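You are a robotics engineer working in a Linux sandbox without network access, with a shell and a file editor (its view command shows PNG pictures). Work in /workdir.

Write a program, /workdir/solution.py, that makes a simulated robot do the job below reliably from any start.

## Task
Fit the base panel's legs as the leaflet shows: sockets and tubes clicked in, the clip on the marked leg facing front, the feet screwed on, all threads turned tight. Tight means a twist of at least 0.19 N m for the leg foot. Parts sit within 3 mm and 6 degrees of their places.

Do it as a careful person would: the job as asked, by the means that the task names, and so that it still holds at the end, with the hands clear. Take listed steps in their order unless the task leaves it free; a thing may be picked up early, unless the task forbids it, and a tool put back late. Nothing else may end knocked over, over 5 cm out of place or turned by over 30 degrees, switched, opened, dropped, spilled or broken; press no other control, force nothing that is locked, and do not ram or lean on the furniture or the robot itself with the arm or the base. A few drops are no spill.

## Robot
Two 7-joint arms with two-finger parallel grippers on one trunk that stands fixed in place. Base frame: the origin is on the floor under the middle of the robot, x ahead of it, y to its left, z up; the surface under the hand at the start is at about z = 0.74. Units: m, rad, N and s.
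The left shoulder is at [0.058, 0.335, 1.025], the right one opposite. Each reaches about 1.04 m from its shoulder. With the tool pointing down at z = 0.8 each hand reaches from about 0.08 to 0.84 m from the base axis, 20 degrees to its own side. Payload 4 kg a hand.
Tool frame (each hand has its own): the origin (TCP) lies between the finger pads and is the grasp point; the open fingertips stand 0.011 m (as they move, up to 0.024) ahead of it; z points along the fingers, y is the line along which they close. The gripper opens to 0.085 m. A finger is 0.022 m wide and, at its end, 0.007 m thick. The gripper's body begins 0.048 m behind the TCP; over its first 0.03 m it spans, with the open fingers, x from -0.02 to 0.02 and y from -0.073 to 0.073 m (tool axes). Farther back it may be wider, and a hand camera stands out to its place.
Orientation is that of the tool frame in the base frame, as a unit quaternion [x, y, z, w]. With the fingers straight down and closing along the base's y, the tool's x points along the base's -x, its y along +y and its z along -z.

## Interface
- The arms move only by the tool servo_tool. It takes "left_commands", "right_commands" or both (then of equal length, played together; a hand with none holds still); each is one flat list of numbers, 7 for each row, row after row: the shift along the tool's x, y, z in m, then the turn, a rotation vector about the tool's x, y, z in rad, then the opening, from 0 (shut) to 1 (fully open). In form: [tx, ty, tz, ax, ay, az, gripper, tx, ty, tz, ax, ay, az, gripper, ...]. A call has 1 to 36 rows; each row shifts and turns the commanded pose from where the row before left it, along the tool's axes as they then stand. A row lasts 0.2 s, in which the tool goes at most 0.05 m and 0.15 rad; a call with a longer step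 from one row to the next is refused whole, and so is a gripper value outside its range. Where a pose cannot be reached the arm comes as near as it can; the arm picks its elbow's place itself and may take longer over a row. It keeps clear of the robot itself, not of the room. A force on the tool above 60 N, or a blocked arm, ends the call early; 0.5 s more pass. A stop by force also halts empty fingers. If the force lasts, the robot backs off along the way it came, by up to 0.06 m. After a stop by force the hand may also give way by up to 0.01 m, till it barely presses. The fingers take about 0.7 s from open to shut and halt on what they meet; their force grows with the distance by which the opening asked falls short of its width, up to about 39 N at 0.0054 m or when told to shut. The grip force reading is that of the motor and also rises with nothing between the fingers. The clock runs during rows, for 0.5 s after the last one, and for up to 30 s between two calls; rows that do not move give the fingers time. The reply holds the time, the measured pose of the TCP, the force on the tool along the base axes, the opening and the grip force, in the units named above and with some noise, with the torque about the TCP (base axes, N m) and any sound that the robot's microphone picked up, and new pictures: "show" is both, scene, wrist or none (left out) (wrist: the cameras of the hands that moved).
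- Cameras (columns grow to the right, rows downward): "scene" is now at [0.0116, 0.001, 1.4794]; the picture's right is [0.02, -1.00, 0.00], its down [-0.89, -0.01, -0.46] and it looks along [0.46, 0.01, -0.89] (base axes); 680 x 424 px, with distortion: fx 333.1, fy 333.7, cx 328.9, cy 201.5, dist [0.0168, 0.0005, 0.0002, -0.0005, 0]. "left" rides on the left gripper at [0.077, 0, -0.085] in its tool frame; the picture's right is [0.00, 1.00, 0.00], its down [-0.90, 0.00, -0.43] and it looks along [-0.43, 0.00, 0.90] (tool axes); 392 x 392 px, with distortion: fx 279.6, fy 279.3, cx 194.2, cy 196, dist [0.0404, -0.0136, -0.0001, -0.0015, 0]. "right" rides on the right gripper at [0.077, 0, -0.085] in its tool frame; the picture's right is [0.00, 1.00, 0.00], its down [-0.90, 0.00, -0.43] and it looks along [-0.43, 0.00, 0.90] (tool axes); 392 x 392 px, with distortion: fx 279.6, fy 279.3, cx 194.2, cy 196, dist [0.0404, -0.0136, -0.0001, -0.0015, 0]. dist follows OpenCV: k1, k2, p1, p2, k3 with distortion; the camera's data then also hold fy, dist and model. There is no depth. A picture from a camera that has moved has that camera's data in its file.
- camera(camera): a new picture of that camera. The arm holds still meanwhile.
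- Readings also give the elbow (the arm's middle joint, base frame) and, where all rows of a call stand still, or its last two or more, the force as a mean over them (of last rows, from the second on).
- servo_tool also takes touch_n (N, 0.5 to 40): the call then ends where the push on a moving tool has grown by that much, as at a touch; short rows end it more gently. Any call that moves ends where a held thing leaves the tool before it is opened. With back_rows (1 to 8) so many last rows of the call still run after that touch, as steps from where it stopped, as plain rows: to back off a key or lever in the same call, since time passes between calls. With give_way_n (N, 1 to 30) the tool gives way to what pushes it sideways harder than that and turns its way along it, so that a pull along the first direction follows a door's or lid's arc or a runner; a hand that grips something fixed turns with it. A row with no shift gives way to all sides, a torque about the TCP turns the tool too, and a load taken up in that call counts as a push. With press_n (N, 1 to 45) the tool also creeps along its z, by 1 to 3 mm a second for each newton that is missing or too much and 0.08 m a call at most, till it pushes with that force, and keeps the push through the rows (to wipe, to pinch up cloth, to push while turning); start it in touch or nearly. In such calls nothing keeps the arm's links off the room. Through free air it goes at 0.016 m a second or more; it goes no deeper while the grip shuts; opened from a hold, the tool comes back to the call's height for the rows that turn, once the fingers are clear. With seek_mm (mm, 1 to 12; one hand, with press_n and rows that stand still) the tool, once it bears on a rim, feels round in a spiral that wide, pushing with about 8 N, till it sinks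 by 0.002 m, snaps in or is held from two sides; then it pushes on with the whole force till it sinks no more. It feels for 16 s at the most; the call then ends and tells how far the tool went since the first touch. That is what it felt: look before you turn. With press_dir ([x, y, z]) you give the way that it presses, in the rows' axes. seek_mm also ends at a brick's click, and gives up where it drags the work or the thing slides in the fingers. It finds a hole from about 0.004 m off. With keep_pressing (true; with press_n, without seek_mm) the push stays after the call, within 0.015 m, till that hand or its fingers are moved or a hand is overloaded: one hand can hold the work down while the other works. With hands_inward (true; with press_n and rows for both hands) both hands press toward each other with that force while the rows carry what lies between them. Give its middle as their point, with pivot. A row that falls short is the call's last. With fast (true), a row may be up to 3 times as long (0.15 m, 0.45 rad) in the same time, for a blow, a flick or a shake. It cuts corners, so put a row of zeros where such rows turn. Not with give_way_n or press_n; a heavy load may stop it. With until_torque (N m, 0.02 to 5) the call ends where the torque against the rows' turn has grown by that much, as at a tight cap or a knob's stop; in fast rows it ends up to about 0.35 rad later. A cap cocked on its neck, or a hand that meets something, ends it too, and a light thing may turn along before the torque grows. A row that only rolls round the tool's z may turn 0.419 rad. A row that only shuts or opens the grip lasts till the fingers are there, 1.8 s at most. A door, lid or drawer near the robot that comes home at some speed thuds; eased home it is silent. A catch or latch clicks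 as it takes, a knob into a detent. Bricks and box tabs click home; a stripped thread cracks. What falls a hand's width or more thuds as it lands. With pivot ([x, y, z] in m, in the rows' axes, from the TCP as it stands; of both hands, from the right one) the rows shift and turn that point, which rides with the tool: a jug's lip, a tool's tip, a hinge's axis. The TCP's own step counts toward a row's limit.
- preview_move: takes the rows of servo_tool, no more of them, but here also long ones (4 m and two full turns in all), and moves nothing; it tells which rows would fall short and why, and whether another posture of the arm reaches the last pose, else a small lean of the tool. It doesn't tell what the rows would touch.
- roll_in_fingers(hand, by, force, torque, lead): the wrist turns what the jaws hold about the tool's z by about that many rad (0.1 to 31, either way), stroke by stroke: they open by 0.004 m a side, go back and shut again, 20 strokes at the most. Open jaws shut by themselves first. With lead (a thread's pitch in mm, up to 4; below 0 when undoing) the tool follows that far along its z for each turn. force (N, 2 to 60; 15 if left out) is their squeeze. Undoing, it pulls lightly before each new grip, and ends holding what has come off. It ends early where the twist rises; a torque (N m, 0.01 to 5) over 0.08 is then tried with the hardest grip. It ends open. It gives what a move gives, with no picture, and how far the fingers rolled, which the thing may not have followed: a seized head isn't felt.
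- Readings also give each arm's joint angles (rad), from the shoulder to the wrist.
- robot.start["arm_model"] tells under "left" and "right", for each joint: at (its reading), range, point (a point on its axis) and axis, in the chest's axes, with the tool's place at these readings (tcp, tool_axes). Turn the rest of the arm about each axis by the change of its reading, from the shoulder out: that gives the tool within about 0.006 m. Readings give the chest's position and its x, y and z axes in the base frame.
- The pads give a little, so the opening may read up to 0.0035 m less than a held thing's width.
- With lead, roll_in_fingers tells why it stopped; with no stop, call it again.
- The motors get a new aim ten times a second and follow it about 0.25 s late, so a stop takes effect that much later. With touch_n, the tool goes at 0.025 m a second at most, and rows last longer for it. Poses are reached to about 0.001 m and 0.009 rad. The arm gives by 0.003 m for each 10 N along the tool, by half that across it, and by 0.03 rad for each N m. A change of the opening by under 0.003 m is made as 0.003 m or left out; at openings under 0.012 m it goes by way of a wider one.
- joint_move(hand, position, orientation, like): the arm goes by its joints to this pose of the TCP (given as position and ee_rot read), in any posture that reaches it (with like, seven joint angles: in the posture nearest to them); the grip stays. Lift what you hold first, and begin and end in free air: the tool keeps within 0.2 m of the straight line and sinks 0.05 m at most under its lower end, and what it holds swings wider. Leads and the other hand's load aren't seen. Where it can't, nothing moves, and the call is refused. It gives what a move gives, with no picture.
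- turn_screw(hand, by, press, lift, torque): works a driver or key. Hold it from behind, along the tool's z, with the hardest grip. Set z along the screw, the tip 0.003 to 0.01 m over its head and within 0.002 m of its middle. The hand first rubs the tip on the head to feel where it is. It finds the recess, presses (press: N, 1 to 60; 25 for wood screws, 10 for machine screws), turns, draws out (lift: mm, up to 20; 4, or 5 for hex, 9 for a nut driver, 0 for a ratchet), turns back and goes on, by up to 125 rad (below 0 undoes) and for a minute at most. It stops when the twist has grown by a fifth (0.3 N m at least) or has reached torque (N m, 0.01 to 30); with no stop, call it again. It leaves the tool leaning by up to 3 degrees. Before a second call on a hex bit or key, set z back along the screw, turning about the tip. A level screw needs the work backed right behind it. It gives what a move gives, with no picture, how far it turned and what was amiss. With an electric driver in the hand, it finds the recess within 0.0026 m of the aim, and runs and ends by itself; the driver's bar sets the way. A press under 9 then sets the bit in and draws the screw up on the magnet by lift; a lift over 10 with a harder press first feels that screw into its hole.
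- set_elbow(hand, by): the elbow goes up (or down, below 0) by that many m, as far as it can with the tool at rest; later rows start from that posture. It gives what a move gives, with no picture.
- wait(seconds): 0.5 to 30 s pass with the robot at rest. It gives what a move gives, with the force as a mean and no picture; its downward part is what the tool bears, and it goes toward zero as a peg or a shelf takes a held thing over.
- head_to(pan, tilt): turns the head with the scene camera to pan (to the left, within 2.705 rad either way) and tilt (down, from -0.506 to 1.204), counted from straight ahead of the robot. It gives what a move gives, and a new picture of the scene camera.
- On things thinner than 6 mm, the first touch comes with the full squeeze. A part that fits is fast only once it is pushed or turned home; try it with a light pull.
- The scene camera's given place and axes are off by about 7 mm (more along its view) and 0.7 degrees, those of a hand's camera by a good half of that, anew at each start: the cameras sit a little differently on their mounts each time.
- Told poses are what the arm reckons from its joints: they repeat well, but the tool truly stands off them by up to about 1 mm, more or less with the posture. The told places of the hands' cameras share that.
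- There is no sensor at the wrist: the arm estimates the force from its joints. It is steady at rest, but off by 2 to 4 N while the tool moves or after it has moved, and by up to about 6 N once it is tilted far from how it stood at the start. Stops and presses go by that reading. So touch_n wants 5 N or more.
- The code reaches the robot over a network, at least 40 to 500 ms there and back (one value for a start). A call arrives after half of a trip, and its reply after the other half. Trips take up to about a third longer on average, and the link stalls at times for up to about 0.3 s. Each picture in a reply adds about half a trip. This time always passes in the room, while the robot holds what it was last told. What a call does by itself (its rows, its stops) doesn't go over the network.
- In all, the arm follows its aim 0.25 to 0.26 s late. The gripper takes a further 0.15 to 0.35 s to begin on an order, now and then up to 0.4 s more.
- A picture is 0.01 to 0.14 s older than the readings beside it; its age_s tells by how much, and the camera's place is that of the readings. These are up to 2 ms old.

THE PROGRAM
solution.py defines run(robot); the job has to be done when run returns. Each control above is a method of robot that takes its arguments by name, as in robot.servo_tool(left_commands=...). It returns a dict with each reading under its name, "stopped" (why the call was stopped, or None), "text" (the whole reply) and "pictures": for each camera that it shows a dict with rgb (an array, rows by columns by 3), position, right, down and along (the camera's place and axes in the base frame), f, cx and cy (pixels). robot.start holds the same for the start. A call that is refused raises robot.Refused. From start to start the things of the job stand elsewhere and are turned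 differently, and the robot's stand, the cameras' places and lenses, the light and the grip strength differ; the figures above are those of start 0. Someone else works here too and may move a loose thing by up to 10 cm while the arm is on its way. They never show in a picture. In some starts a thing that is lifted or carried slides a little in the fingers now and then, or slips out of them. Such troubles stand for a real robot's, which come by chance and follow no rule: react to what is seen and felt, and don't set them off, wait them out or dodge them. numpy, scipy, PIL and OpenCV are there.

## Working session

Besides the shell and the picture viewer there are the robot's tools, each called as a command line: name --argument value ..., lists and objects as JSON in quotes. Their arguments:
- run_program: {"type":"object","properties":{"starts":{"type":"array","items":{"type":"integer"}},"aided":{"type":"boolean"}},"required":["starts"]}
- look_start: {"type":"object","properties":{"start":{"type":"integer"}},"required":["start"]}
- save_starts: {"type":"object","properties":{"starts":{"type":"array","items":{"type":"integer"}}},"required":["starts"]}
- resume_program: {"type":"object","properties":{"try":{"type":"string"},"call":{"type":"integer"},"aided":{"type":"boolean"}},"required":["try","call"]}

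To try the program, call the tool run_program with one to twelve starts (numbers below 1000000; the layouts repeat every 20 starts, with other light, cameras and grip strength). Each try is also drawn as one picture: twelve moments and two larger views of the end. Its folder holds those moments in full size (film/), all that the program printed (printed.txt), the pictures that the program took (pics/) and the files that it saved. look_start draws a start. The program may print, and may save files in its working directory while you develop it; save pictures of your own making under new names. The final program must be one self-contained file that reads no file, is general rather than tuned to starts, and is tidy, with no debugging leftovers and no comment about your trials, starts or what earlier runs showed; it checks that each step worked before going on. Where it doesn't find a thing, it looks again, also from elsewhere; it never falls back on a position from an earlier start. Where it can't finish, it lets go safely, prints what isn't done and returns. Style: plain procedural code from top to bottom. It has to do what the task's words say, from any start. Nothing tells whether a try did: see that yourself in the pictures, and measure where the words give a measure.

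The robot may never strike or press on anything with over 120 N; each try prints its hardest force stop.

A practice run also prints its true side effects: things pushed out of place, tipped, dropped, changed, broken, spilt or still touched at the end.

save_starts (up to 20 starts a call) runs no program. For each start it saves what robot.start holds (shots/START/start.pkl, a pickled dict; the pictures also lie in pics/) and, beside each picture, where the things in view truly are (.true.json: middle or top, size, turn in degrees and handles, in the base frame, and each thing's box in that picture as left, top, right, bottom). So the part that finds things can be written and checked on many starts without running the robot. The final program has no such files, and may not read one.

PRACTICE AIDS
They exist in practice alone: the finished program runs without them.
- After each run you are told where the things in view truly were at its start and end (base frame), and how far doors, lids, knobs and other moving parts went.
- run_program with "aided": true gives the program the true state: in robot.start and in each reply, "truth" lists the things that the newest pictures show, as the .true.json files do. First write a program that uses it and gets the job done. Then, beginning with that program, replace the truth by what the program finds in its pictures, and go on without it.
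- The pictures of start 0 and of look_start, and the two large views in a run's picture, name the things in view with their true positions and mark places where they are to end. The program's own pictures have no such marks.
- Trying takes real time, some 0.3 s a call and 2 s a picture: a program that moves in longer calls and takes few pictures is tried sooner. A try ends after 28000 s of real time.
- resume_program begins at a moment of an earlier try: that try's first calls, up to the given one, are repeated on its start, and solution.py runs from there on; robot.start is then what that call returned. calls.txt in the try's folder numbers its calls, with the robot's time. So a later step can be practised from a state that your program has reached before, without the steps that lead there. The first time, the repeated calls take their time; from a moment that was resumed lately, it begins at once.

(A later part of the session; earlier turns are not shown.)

```bash
cd /workdir && sed -n 295,358p runs/049_start132/trace.txt | cut -c1-330
```

```text
 405  909.5 standing clip 2 left z -0.1 yaw 0.1 true z 0.797 yaw 0.0
 405  909.5 ===== foot loose ffff cpu 116
 417  950.3 examine foot [ 0.392 -0.385  0.77 ] [('foot', np.float64(0.89), 'err [ 0.1 -0.4 -0.5] tilt 0.1/0')] true (array([ 0.392, -0.386,  0.764]), 0)
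 417  950.3 take right [ 0.612  -0.2062  0.7689] tilt 0 leg 1 cost 0.0
 419  960.0 locate 1 merit 0.91 err [ 0.4 -1.4 -0. ] tilt 0.1/0 n 4
 421  965.8 locate 2 merit 0.94 err [ 0.6 -1.   0. ] tilt 0.7/0 n 4
 425  972.1    close_on/slide {'touch_n': 8} p [ 0.6122 -0.2054  0.7888] F [ 0.6  0.2 -0.8] M [-0.43  0.25  0.19] w 0.0723 j7 0.173 []
 426  974.0 grip slant 1 lean 0 w 0.0571 f 49.5 [-0.2706  0.6324  0.4877]
 428  975.8 see_grip d [ 1.1 -1.2 -0.3] [ 0.3  0.3 -0.2] err [ 1.   1.  -0.4] tilt 0.7/0
 428  975.8 set_in 1 0
 429  980.2 hover slant 0 [-0.021  0.022  0.051]
 430  980.2 see_grip d [ 0.7  0.4 -0.3] [ 0.1  0.1 -0.4] err [ 2.1  0.  -0.4] tilt 0.3/1
 430  980.2 panel d [ 1.1 -0.3] 0.0 err [ 0.9 -0.7] -0.5
 430  980.2 seat 1 [0.2 0.2] [ 0.4366 -0.0537  0.8412]
 433  986.5    lower/slide {'touch_n': 7} p [ 0.436  -0.0533  0.9066] F [ 1.4 -0.2 -0.1] M [-0.47  0.26  0.11] w 0.0571 j7 -1.642 ["stopped in row 10 (right hand): the force on the tool changed by as much as was asked; the commanded pose now lies on the row's line, as far along as the tool got"]
 433  986.5 set_in -> True h 17.0
 433  986.5 make_fast
 433  986.5 screw_home
 434  987.7    let_go/set_grip {} p [ 0.4358 -0.0531  0.9065] F [ 0.9  0.2 -0.7] M [-0.46  0.25  0.13] w 0.0729 j7 -1.642 []
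 435  991.9    screw_home/roll_tool {} p [ 0.436  -0.0527  0.9071] F [ 0.4 -0.3  0.1] M [-0.13  0.26 -0.04] w 0.0729 j7 1.876 []
 436  993.8    shut_on/set_grip {} p [ 0.4361 -0.0532  0.9073] F [ 0.1 -1.2  2.7] M [0.04 0.12 0.09] w 0.0578 j7 1.876 []
 437 1001.0    screw_home/roll_tool {'until_torque': 0.9} p [ 0.4358 -0.0533  0.9048] F [ 1.6 -2.1  3.6] M [-0.04  0.1   0.15] w 0.0578 j7 -2.047 []
 438 1002.7    let_go/set_grip {} p [ 0.4358 -0.0533  0.9048] F [-0.2 -0.7 -0.7] M [-0.04  0.03 -0.02] w 0.0719 j7 -2.049 []
 439 1007.4    screw_home/roll_tool {} p [ 0.4353 -0.0526  0.9035] F [ 1.  -1.6  0.9] M [-0.08  0.21  0.11] w 0.0719 j7 2.009 []
 440 1009.4    shut_on/set_grip {} p [ 0.4358 -0.0533  0.9036] F [ 1.5 -1.8  0.4] M [0.08 0.25 0.09] w 0.0571 j7 2.009 []
 441 1016.8    screw_home/roll_tool {'until_torque': 0.9} p [ 0.4362 -0.0534  0.901 ] F [ 0.8 -2.9  3.3] M [-0.15 -0.06  0.17] w 0.0571 j7 -2.07 []
 442 1018.4    let_go/set_grip {} p [ 0.436  -0.0535  0.9009] F [-0.4 -1.  -0.2] M [-0.16 -0.11  0.05] w 0.0729 j7 -2.072 []
 443 1023.2    screw_home/roll_tool {} p [ 0.4356 -0.0522  0.9001] F [ 0.8 -0.2 -1. ] M [-0.31  0.12  0.14] w 0.0729 j7 2.042 []
 444 1025.1    shut_on/set_grip {} p [ 0.4357 -0.053   0.9   ] F [ 0.9 -0.5 -0.8] M [-0.15  0.1   0.12] w 0.0571 j7 2.042 []
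 445 1032.5    screw_home/roll_tool {'until_torque': 0.9} p [ 0.436  -0.0532  0.8977] F [ 4.3 -0.1  1.9] M [-0.43  0.54 -0.1 ] w 0.0571 j7 -2.054 []
 446 1033.9    let_go/set_grip {} p [ 0.4359 -0.0533  0.8964] F [ 2.7 -0.6 -1.4] M [-0.09  0.45 -0.01] w 0.0729 j7 -2.056 []
 447 1038.8    screw_home/roll_tool {} p [ 0.4353 -0.0526  0.8966] F [-0.2 -0.2  0.1] M [-0.1   0.05 -0.02] w 0.0729 j7 2.077 []
 448 1040.7    shut_on/set_grip {} p [ 0.4355 -0.0531  0.8972] F [0.2 0.  0.2] M [-0.13 -0.02  0.09] w 0.0571 j7 2.077 []
 449 1048.1    screw_home/roll_tool {'until_torque': 0.9} p [ 0.4358 -0.0534  0.8941] F [ 1.8 -0.9  2.4] M [-0.24 -0.21 -0.02] w 0.0571 j7 -2.087 []
 450 1049.3    let_go/set_grip {} p [ 0.4358 -0.0524  0.8932] F [ 0.1 -0.5 -0.7] M [-0.1  -0.08 -0.07] w 0.0723 j7 -2.091 []
 451 1054.2    screw_home/roll_tool {} p [ 0.4354 -0.0528  0.893 ] F [ 1.1 -0.6 -2.2] M [-0.25  0.32 -0.08] w 0.0723 j7 2.068 []
 452 1056.3    shut_on/set_grip {} p [ 0.436  -0.0533  0.8927] F [ 1.8 -1.6 -0.5] M [-0.2   0.32 -0.22] w 0.0571 j7 2.063 []
 453 1062.7    screw_home/roll_tool {'until_torque': 0.9} p [ 0.4354 -0.0537  0.8905] F [ 1.  -3.1 -0.1] M [-0.63  0.08  0.  ] w 0.0571 j7 -1.571 []
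 454 1064.1    let_go/set_grip {} p [ 0.4353 -0.0523  0.8905] F [-0.3 -0.5 -0.9] M [-0.31 -0.04 -0.18] w 0.0723 j7 -1.562 []
 455 1067.9    screw_home/roll_tool {} p [ 0.4354 -0.053   0.8904] F [ 1.  -0.9  0. ] M [0.1  0.23 0.09] w 0.0723 j7 1.548 []
 456 1069.8    shut_on/set_grip {} p [ 0.4357 -0.0532  0.8906] F [ 0.1 -2.9  2.4] M [-0.11  0.15  0.11] w 0.0578 j7 1.55 []
 457 1077.2    screw_home/roll_tool {'until_torque': 0.45, 'press_n': 8} p [ 0.4356 -0.0533  0.8903] F [ 0.  -1.5  6.5] M [-0.16 -0.11 -0.13] w 0.0578 j7 1.082 []
 458 1087.0    screw_home/roll_tool {'until_torque': 0.45, 'press_n': 8} p [ 0.4358 -0.0532  0.89  ] F [ 0.4 -2.5  8.2] M [-0.07  0.01  0.05] w 0.0578 j7 0.639 []
 459 1094.4    screw_home/roll_tool {'until_torque': 0.45, 'press_n': 8} p [ 0.4358 -0.0535  0.8898] F [ 3.3 -2.5  8.3] M [-0.18  0.06  0.14] w 0.0578 j7 0.194 []
 460 1101.8    screw_home/roll_tool {'until_torque': 0.45, 'press_n': 8} p [ 0.4359 -0.0534  0.8895] F [ 1.4 -1.7  8.2] M [-0.47 -0.15 -0.14] w 0.0578 j7 -0.234 []
 461 1108.1    screw_home/roll_tool {'until_torque': 0.45, 'press_n': 8} p [ 0.4359 -0.0534  0.8894] F [ 2.  -2.1 -0.7] M [-0.11  0.33  0.09] w 0.0578 j7 -0.417 ['stopped in row 16 (right hand): the torque grew by the amount asked; the commanded pose is now the measured one']
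 462 1108.9    screw_home/feels_tight {} p [ 0.4358 -0.0535  0.8894] F [ 2.3 -1.9 -0.9] M [-0.12  0.43  0.27] w 0.0578 j7 -0.422 []
 463 1109.7    screw_home/feels_tight {} p [ 0.4358 -0.0536  0.8894] F [ 2.6 -1.5 -1.4] M [-0.27  0.34  0.26] w 0.0578 j7 -0.433 []
 464 1110.5    screw_home/feels_tight {} p [ 0.4358 -0.0536  0.8894] F [ 2.5 -2.1 -2.2] M [0.   0.49 0.22] w 0.0578 j7 -0.443 []
 465 1111.3    screw_home/feels_tight {} p [ 0.4357 -0.0536  0.8894] F [ 2.9 -1.9 -1.6] M [0.05 0.36 0.19] w 0.0578 j7 -0.454 []
 466 1112.1    screw_home/feels_tight {} p [ 0.4357 -0.0536  0.8894] F [ 2.1 -1.8 -2.2] M [-0.04  0.15  0.2 ] w 0.0578 j7 -0.463 []
 467 1112.9    screw_home/feels_tight {} p [ 0.4357 -0.0537  0.8894] F [ 1.9 -1.7 -2.2] M [-0.04  0.34  0.09] w 0.0578 j7 -0.471 []
 468 1113.7    screw_home/feels_tight {} p [ 0.4357 -0.0537  0.8894] F [ 2.5 -0.3 -1.7] M [-0.21  0.2   0.14] w 0.0578 j7 -0.482 []
 468 1113.7 feels_tight False idle 0.03 M 0.14 {('clip', 2): np.float64(-0.2), ('foot', 1): np.float64(0.4)}
 469 1119.4    screw_home/roll_tool {'until_torque': 0.45, 'press_n': 8} p [ 0.4358 -0.0535  0.8893] F [ 0.6 -0.6 -1. ] M [-0.16  0.18  0.19] w 0.0578 j7 -0.668 ['stopped in row 18 (right hand): the torque grew by the amount asked; the commanded pose is now the measured one']
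 470 1120.2    screw_home/feels_tight {} p [ 0.4358 -0.0536  0.8893] F [ 0.6 -0.7 -1.2] M [-0.17  0.17  0.31] w 0.0578 j7 -0.67 []
 471 1121.0    screw_home/feels_tight {} p [ 0.4358 -0.0536  0.8893] F [ 0.8 -0.7 -1.2] M [-0.18  0.17  0.59] w 0.0578 j7 -0.672 []
 472 1121.8    screw_home/feels_tight {} p [ 0.4358 -0.0536  0.8893] F [ 1.  -0.9 -1.3] M [-0.12  0.11  1.02] w 0.0578 j7 -0.675 []
 472 1121.8 feels_tight True idle 0.05 M 1.02 {('clip', 2): np.float64(-0.2), ('foot', 1): np.float64(0.2)}
 475 1124.8 panel d [-9.3 -5.4] 3.7 err [ 0.6 -0.1] 0.2
 475 1124.8 standing foot 1 right z -0.1 yaw 0.0 true z 0.865 yaw -51.0
 475 1124.8 ===== foot loose fff cpu 125
 475 1124.8 take right [ 0.3921 -0.3864  0.7695] tilt 0 leg 2 cost 0.0
 476 1131.8   off look_at/go 16 [-2.9  1.6 -0.1] [-0.004 -0.003  0.005] q0 [-0.009  0.696 -1.155  1.508  0.653  1.358 -0.602] q [-0.869  0.6   -0.965  1.941  0.548  0.986 -0.815] model [ 0.42 -0.32  0.9  -0.59] [ 0.416 -0.398  0.881] [-0.07  0.03 -1.  ]
```

```bash
cd /workdir && cat > dev/t_jump.py <<'EOF'
import sys,re,glob,numpy as np
for f in sorted(sum([glob.glob(f'/workdir/runs/{p}/trace.txt') for p in sys.argv[1:]],[])):
    L=open(f).read().split('\n')
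    for i,l in enumerate(L):
        m=re.search(r'panel d \[\s*(\S+)\s+(\S+?)\s*\] (\S+)',l)
        if m and (abs(float(m[3]))>1.0 or np.hypot(float(m[1]),float(m[2]))>4):
            prev=[x for x in L[max(0,i-4):i]]
            print('##',f.split('/')[-2],l[:100])
            for x in prev[-3:]: print('      ',x[:200])
EOF
python dev/t_jump.py '049_*'
```

```text
## 049_start129  409  954.6 panel d [ 9.  -9.1] 3.9 err [ 0.7 -0.7] 0.3
        406  951.2   off screw_home/feels_tight 1 [0.1 1.7 0.1] [ 0.004 -0.003 -0.022] q0 [ 0.646  0.977 -0.59   0.932  0.483  1.349 -0.675] q [ 0.642  0.977 -0.59   0.934  0.482  1.347 -0.672] model [ 0.66 
        406  951.2 feels_tight True idle -0.02 M 0.83 {('clip', 2): np.float64(-0.3), ('foot', 0): np.float64(0.0)}
        408  954.6   off lift/slide 5 [-0.8 -2.4 -0.1] [-0.001  0.004  0.025] q0 [ 0.642  0.976 -0.59   0.935  0.482  1.347 -0.67 ] q [ 0.686  0.918 -0.579  0.738  0.44   1.574 -0.644] model [ 0.69 -0.26  1.
## 049_start130  764 1956.2 panel d [-15.7  -8.8] -6.5 err [0.3 0.2] 0.1
        760 1952.7    screw_home/feels_tight {} p [0.3004 0.1531 0.888 ] F [-0.7  0.  -0.7] M [ 0.06 -0.03  0.49] w 0.0578 j7 -0.848 []
        761 1953.5    screw_home/feels_tight {} p [0.3004 0.153  0.888 ] F [-0.2  0.  -0.6] M [ 0.05 -0.03  1.  ] w 0.0578 j7 -0.85 []
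        761 1953.5 feels_tight True idle 0.24 M 1.00 {('clip', 2): np.float64(1.3)}
## 049_start132  475 1124.8 panel d [-9.3 -5.4] 3.7 err [ 0.6 -0.1] 0.2
        471 1121.0    screw_home/feels_tight {} p [ 0.4358 -0.0536  0.8893] F [ 0.8 -0.7 -1.2] M [-0.18  0.17  0.59] w 0.0578 j7 -0.672 []
        472 1121.8    screw_home/feels_tight {} p [ 0.4358 -0.0536  0.8893] F [ 1.  -0.9 -1.3] M [-0.12  0.11  1.02] w 0.0578 j7 -0.675 []
        472 1121.8 feels_tight True idle 0.05 M 1.02 {('clip', 2): np.float64(-0.2), ('foot', 1): np.float64(0.2)}
## 049_start133  558 1462.3 panel d [ 17.  -11.9] 7.1 err [0.4 0.1] 0.3
        555 1459.5   off screw_home/feels_tight 1 [-0.  0.  0.] [ 0.001  0.003 -0.022] q0 [ 1.035  0.888  1.264  1.637 -0.883  1.288 -0.311] q [ 1.035  0.887  1.264  1.639 -0.883  1.288 -0.311] model [ 0.52 
        555 1459.5 feels_tight True idle 0.02 M 0.92 {('clip', 2): np.float64(3.0), ('foot', 0): np.float64(0.3)}
        556 1460.7   off let_go/set_grip 1 [0.1 0.1 0. ] [-0.    -0.     0.027] q0 [ 1.035  0.887  1.264  1.639 -0.883  1.288 -0.311] q [ 1.033  0.883  1.257  1.637 -0.878  1.285 -0.288] model [ 0.52  0.34  
## 049_start134  452 1154.4 panel d [-15.9  -9.7] -6.1 err [-1.2 -0.1] -0.1
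        447 1147.9 set_in -> True h 16.6
        447 1147.9 make_fast
        448 1149.1    make_fast/turn_clip {'touch_n': 7} p [0.3131 0.0622 0.8242] F [ 1.5 -2.4 -0.1] M [-0.06  0.21  0.12] w 0.0609 j7 -1.963 []
```

```bash
cd /workdir && awk '$1>=436 && $1<=472' runs/049_start134/trace.txt | cut -c1-300; echo; awk '$1>=715 && $1<=766' runs/049_start130/trace.txt | cut -c1-260
```

```text
 437 1124.8    close_on/slide {'touch_n': 8} p [0.6034 0.3315 0.7629] F [ 0.3  2.9 -1.1] M [-0.27 -0.13  0.04] w 0.0745 j7 1.278 []
 438 1126.5 grip slant 18 lean 18 w 0.0603 f 39.1 [ 0.3924 -0.6564  0.1292]
 440 1128.3 see_grip d [-0.5  0.   0.1] [-0.2 -1.5  0.3] err [ 0.3  0.7 -0.5] tilt 1.5/0 yaw -0.5
 440 1128.3 set_in 2 0
 442 1137.7 hover slant 17 [-0.    -0.     0.127]
 443 1137.7 see_grip d [-1.4 -0.3 -1.4] [-0.   0.4  0.1] err [-2.1 -0.8  0.8] tilt 0.4/1 yaw -0.1
 443 1137.7 panel d [-0.6  0.5] 0.0 err [-1.2 -0.4] -0.0
 443 1137.7 seat 2 [-0.  -0.3] [0.3229 0.0589 0.7863]
 446 1145.2    lower/slide {'touch_n': 7} p [0.3134 0.0612 0.8479] F [ 1.7  1.5 -0.7] M [-0.05  0.23  0.17] w 0.0609 j7 -1.984 ["stopped in row 16 (left hand): the force on the tool changed by as much as was asked; the commanded pose now lies on the row's line, as far along as the tool got"]
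 447 1147.9    lower/slide {'touch_n': 12} p [0.3131 0.0621 0.8243] F [ 1.6 -2.3 -0.1] M [-0.06  0.22  0.11] w 0.0609 j7 -1.963 []
 447 1147.9 set_in -> True h 16.6
 447 1147.9 make_fast
 448 1149.1    make_fast/turn_clip {'touch_n': 7} p [0.3131 0.0622 0.8242] F [ 1.5 -2.4 -0.1] M [-0.06  0.21  0.12] w 0.0609 j7 -1.963 []
 452 1154.4 panel d [-15.9  -9.7] -6.1 err [-1.2 -0.1] -0.1
 452 1154.4 standing clip 2 left z 0.4 yaw 5.1 true z 0.797 yaw 5.0
 452 1154.4 !! make_fast the clip is not home
 452 1154.4 back_off
 453 1156.3 survey
 456 1166.6 surveyed clip [] true []
 456 1166.6 make_fast
 456 1166.6 grip_standing
 460 1179.3 panel d [ 0.4 -1.2] -0.0 err [-0.8 -1.3] -0.1
 460 1179.3 seat 2 [ 0. -0.] [0.3228 0.0563 0.7863]
 460 1179.3 standing clip 2 left z 1.0 yaw 4.0 true z 0.797 yaw 5.0
 464 1185.5    close_on/slide {'touch_n': 8} p [0.3145 0.0636 0.808 ] F [1.3 1.1 0.6] M [-0.01  0.13  0.17] w 0.0745 j7 -0.74 []
 465 1187.5 grip slant 42 lean 42 w 0.0603 f 39.6 [ 0.5502  0.225  -0.0907]
 466 1189.1    make_fast/turn_clip {'touch_n': 7} p [0.3147 0.0643 0.8081] F [0.5 0.1 2.4] M [-0.16  0.07  0.05] w 0.0603 j7 -0.709 []
 470 1194.8 panel d [-0.1  0.9] 0.1 err [-0.9 -0.4] -0.1
 470 1194.8 standing clip 2 left z 2.0 yaw 0.9 true z 0.797 yaw 1.0
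 470 1194.8 ===== foot loose ffff cpu 206

 716 1806.2    close_on/slide {'touch_n': 8} p [ 0.2492 -0.3928  0.7885] F [-0.2 -1.5 -1.5] M [0.27 0.15 0.13] w 0.0723 j7 -0.532 []
 717 1808.0 grip slant 17 lean 18 w 0.0578 f 40.5 [0.2171 0.0683 0.4801]
 719 1809.7 see_grip d [ 0.1 -0.1 -0.5] [ 0.  -0.8 -1. ] err [ 1.  -0.1 -0.3] tilt 0.3/0
 719 1809.7 set_in 2 210
 720 1815.9 hover slant 17 [ 0.001 -0.     0.072]
 721 1815.9 see_grip d [0.5 0.4 0.4] [-0.   0.2  1.2] err [ 0.8  0.2 -0.9] tilt 0.5/0
 721 1815.9 panel d [-0.6 -0.5] -0.1 err [-0.3  0.2] -0.5
 721 1815.9 seat 2 [0.1 0. ] [0.3003 0.1534 0.8412]
 724 1821.8    lower/slide {'touch_n': 7} p [0.3    0.154  0.9061] F [-1.2 -0.4  0.1] M [0.02 0.18 0.29] w 0.0571 j7 0.702 ["stopped in row 12 (right hand): the force on the tool changed by as much as was asked; the commanded pose now lies on the row's line, a
 724 1821.8 set_in -> True h 15.9
 724 1821.8 make_fast
 726 1824.3 grip_standing
 728 1828.0 panel d [ 0.3 -0.2] 0.0 err [0. 0.] -0.4
 728 1828.0 seat 2 [0. 0.] [0.3004 0.1532 0.8412]
 728 1828.0 standing foot 2 right z 15.7 yaw 0.0 true z 0.881 yaw 31.0
 732 1833.4    close_on/slide {'touch_n': 8} p [0.3003 0.1533 0.9056] F [-2.2  0.4 -0.9] M [-0.05 -0.18  0.31] w 0.0723 j7 0.817 []
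 733 1835.1 grip slant 0 lean 0 w 0.0571 f 40.9 [-0.0896  0.1946  0.3942]
 733 1835.1 screw_home
 734 1840.4    screw_home/roll_tool {'until_torque': 0.9} p [0.3002 0.1533 0.9039] F [-2.1  0.  -0.3] M [-0.05 -0.15  0.23] w 0.0571 j7 -2.166 []
 735 1841.6    let_go/set_grip {} p [0.3002 0.1533 0.9039] F [-2.2  0.2 -0.3] M [-0.03 -0.15  0.22] w 0.0729 j7 -2.166 []
 736 1846.6    screw_home/roll_tool {} p [0.3004 0.1535 0.9032] F [-0.1 -0.2 -1. ] M [0.03 0.02 0.2 ] w 0.0729 j7 2.168 []
 737 1848.5    shut_on/set_grip {} p [0.3003 0.1532 0.9038] F [ 0.2  0.1 -0.6] M [-0.02  0.11  0.2 ] w 0.0578 j7 2.166 []
 738 1856.0    screw_home/roll_tool {'until_torque': 0.9} p [0.2998 0.1532 0.9009] F [-0.6 -2.1  2.1] M [0.07 0.11 0.11] w 0.0578 j7 -2.204 []
 739 1857.2    let_go/set_grip {} p [0.3006 0.1533 0.8995] F [-0.3 -1.6  0. ] M [ 0.16 -0.05  0.11] w 0.0719 j7 -2.204 []
 740 1862.3    screw_home/roll_tool {} p [0.3006 0.1529 0.9002] F [-1.  -0.3  0.7] M [-0.04 -0.03  0.15] w 0.0719 j7 2.211 []
 741 1864.1    shut_on/set_grip {} p [0.3005 0.153  0.9003] F [-0.8 -0.3  0.8] M [-0.02 -0.06  0.19] w 0.0578 j7 2.21 []
 742 1871.7    screw_home/roll_tool {'until_torque': 0.9} p [0.3004 0.1529 0.8971] F [-1.  -0.6 -0.4] M [0.08 0.02 0.26] w 0.0578 j7 -2.211 []
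 743 1872.8    let_go/set_grip {} p [0.3004 0.1529 0.8972] F [-1.  -0.3 -0.9] M [0.08 0.01 0.24] w 0.0719 j7 -2.211 []
 744 1878.0    screw_home/roll_tool {} p [0.3    0.1531 0.8967] F [-2.3 -0.3 -1.5] M [-0.02 -0.07  0.14] w 0.0719 j7 2.197 []
 745 1879.7    shut_on/set_grip {} p [0.3007 0.153  0.8971] F [-1.9 -0.4 -1.3] M [-0.05 -0.12  0.17] w 0.0571 j7 2.199 []
 746 1887.2    screw_home/roll_tool {'until_torque': 0.9} p [0.2999 0.1529 0.8936] F [-1.1  0.   2.2] M [-0.17  0.06  0.24] w 0.0571 j7 -2.244 []
 747 1888.4    let_go/set_grip {} p [0.3    0.1536 0.893 ] F [-0.9  0.7 -0.7] M [-0.04  0.02  0.18] w 0.0729 j7 -2.238 []
 748 1893.6    screw_home/roll_tool {} p [0.3002 0.1534 0.8929] F [-2.  -0.3 -2. ] M [ 0.07 -0.24  0.26] w 0.0729 j7 2.238 []
 749 1895.2    shut_on/set_grip {} p [0.3003 0.1532 0.8931] F [-2.  -0.1 -1.8] M [ 0.16 -0.02  0.16] w 0.0571 j7 2.234 []
 750 1902.6    screw_home/roll_tool {'until_torque': 0.9} p [0.3    0.1531 0.89  ] F [-0.1 -0.1  0.2] M [-0.15  0.01  0.19] w 0.0571 j7 -2.082 []
 751 1903.7    let_go/set_grip {} p [0.3    0.1531 0.8901] F [-0.5  0.5  0.2] M [-0.14  0.03  0.17] w 0.0729 j7 -2.084 []
 752 1908.1    screw_home/roll_tool {} p [0.3005 0.153  0.8903] F [-0.6 -0.2 -0.5] M [0.06 0.14 0.22] w 0.0729 j7 1.618 []
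 753 1909.8    shut_on/set_grip {} p [0.3005 0.1532 0.8899] F [-0.6 -0.7 -0.8] M [0.03 0.11 0.22] w 0.0578 j7 1.62 []
 754 1917.1    screw_home/roll_tool {'until_torque': 0.45, 'press_n': 8} p [0.3006 0.1533 0.8895] F [-0.1 -2.8  7.3] M [-0.06 -0.02  0.18] w 0.0578 j7 1.152 []
 755 1924.5    screw_home/roll_tool {'until_torque': 0.45, 'press_n': 8} p [0.3004 0.1531 0.8892] F [ 1.4 -1.2  6.5] M [-0.21  0.4   0.32] w 0.0578 j7 0.693 []
 756 1931.8    screw_home/roll_tool {'until_torque': 0.45, 'press_n': 8} p [0.3005 0.1531 0.8889] F [ 0.3 -2.2  7.6] M [-0.19  0.26  0.23] w 0.0578 j7 0.237 []
 757 1939.6    screw_home/roll_tool {'until_torque': 0.45, 'press_n': 8} p [0.3004 0.1532 0.8885] F [-0.3 -2.2  7.6] M [-0.15  0.22  0.28] w 0.0578 j7 -0.209 []
 758 1946.9    screw_home/roll_tool {'until_torque': 0.45, 'press_n': 8} p [0.3004 0.1532 0.8882] F [-1.9 -2.9  7.9] M [-0.14 -0.03  0.43] w 0.0578 j7 -0.642 []
 759 1952.0    screw_home/roll_tool {'until_torque': 0.45, 'press_n': 8} p [0.3004 0.1531 0.888 ] F [-1.  -0.1 -0.5] M [0.06 0.   0.33] w 0.0578 j7 -0.846 ['stopped in row 18 (right hand): the torque grew by the amount asked; the commanded pose is now the meas
 760 1952.7    screw_home/feels_tight {} p [0.3004 0.1531 0.888 ] F [-0.7  0.  -0.7] M [ 0.06 -0.03  0.49] w 0.0578 j7 -0.848 []
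 761 1953.5    screw_home/feels_tight {} p [0.3004 0.153  0.888 ] F [-0.2  0.  -0.6] M [ 0.05 -0.03  1.  ] w 0.0578 j7 -0.85 []
 761 1953.5 feels_tight True idle 0.24 M 1.00 {('clip', 2): np.float64(1.3)}
 764 1956.2 panel d [-15.7  -8.8] -6.5 err [0.3 0.2] 0.1
 764 1956.2 standing foot 2 right z -0.6 yaw 0.0 true z 0.865 yaw 32.0
 764 1956.2 ===== foot loose f cpu 227
```

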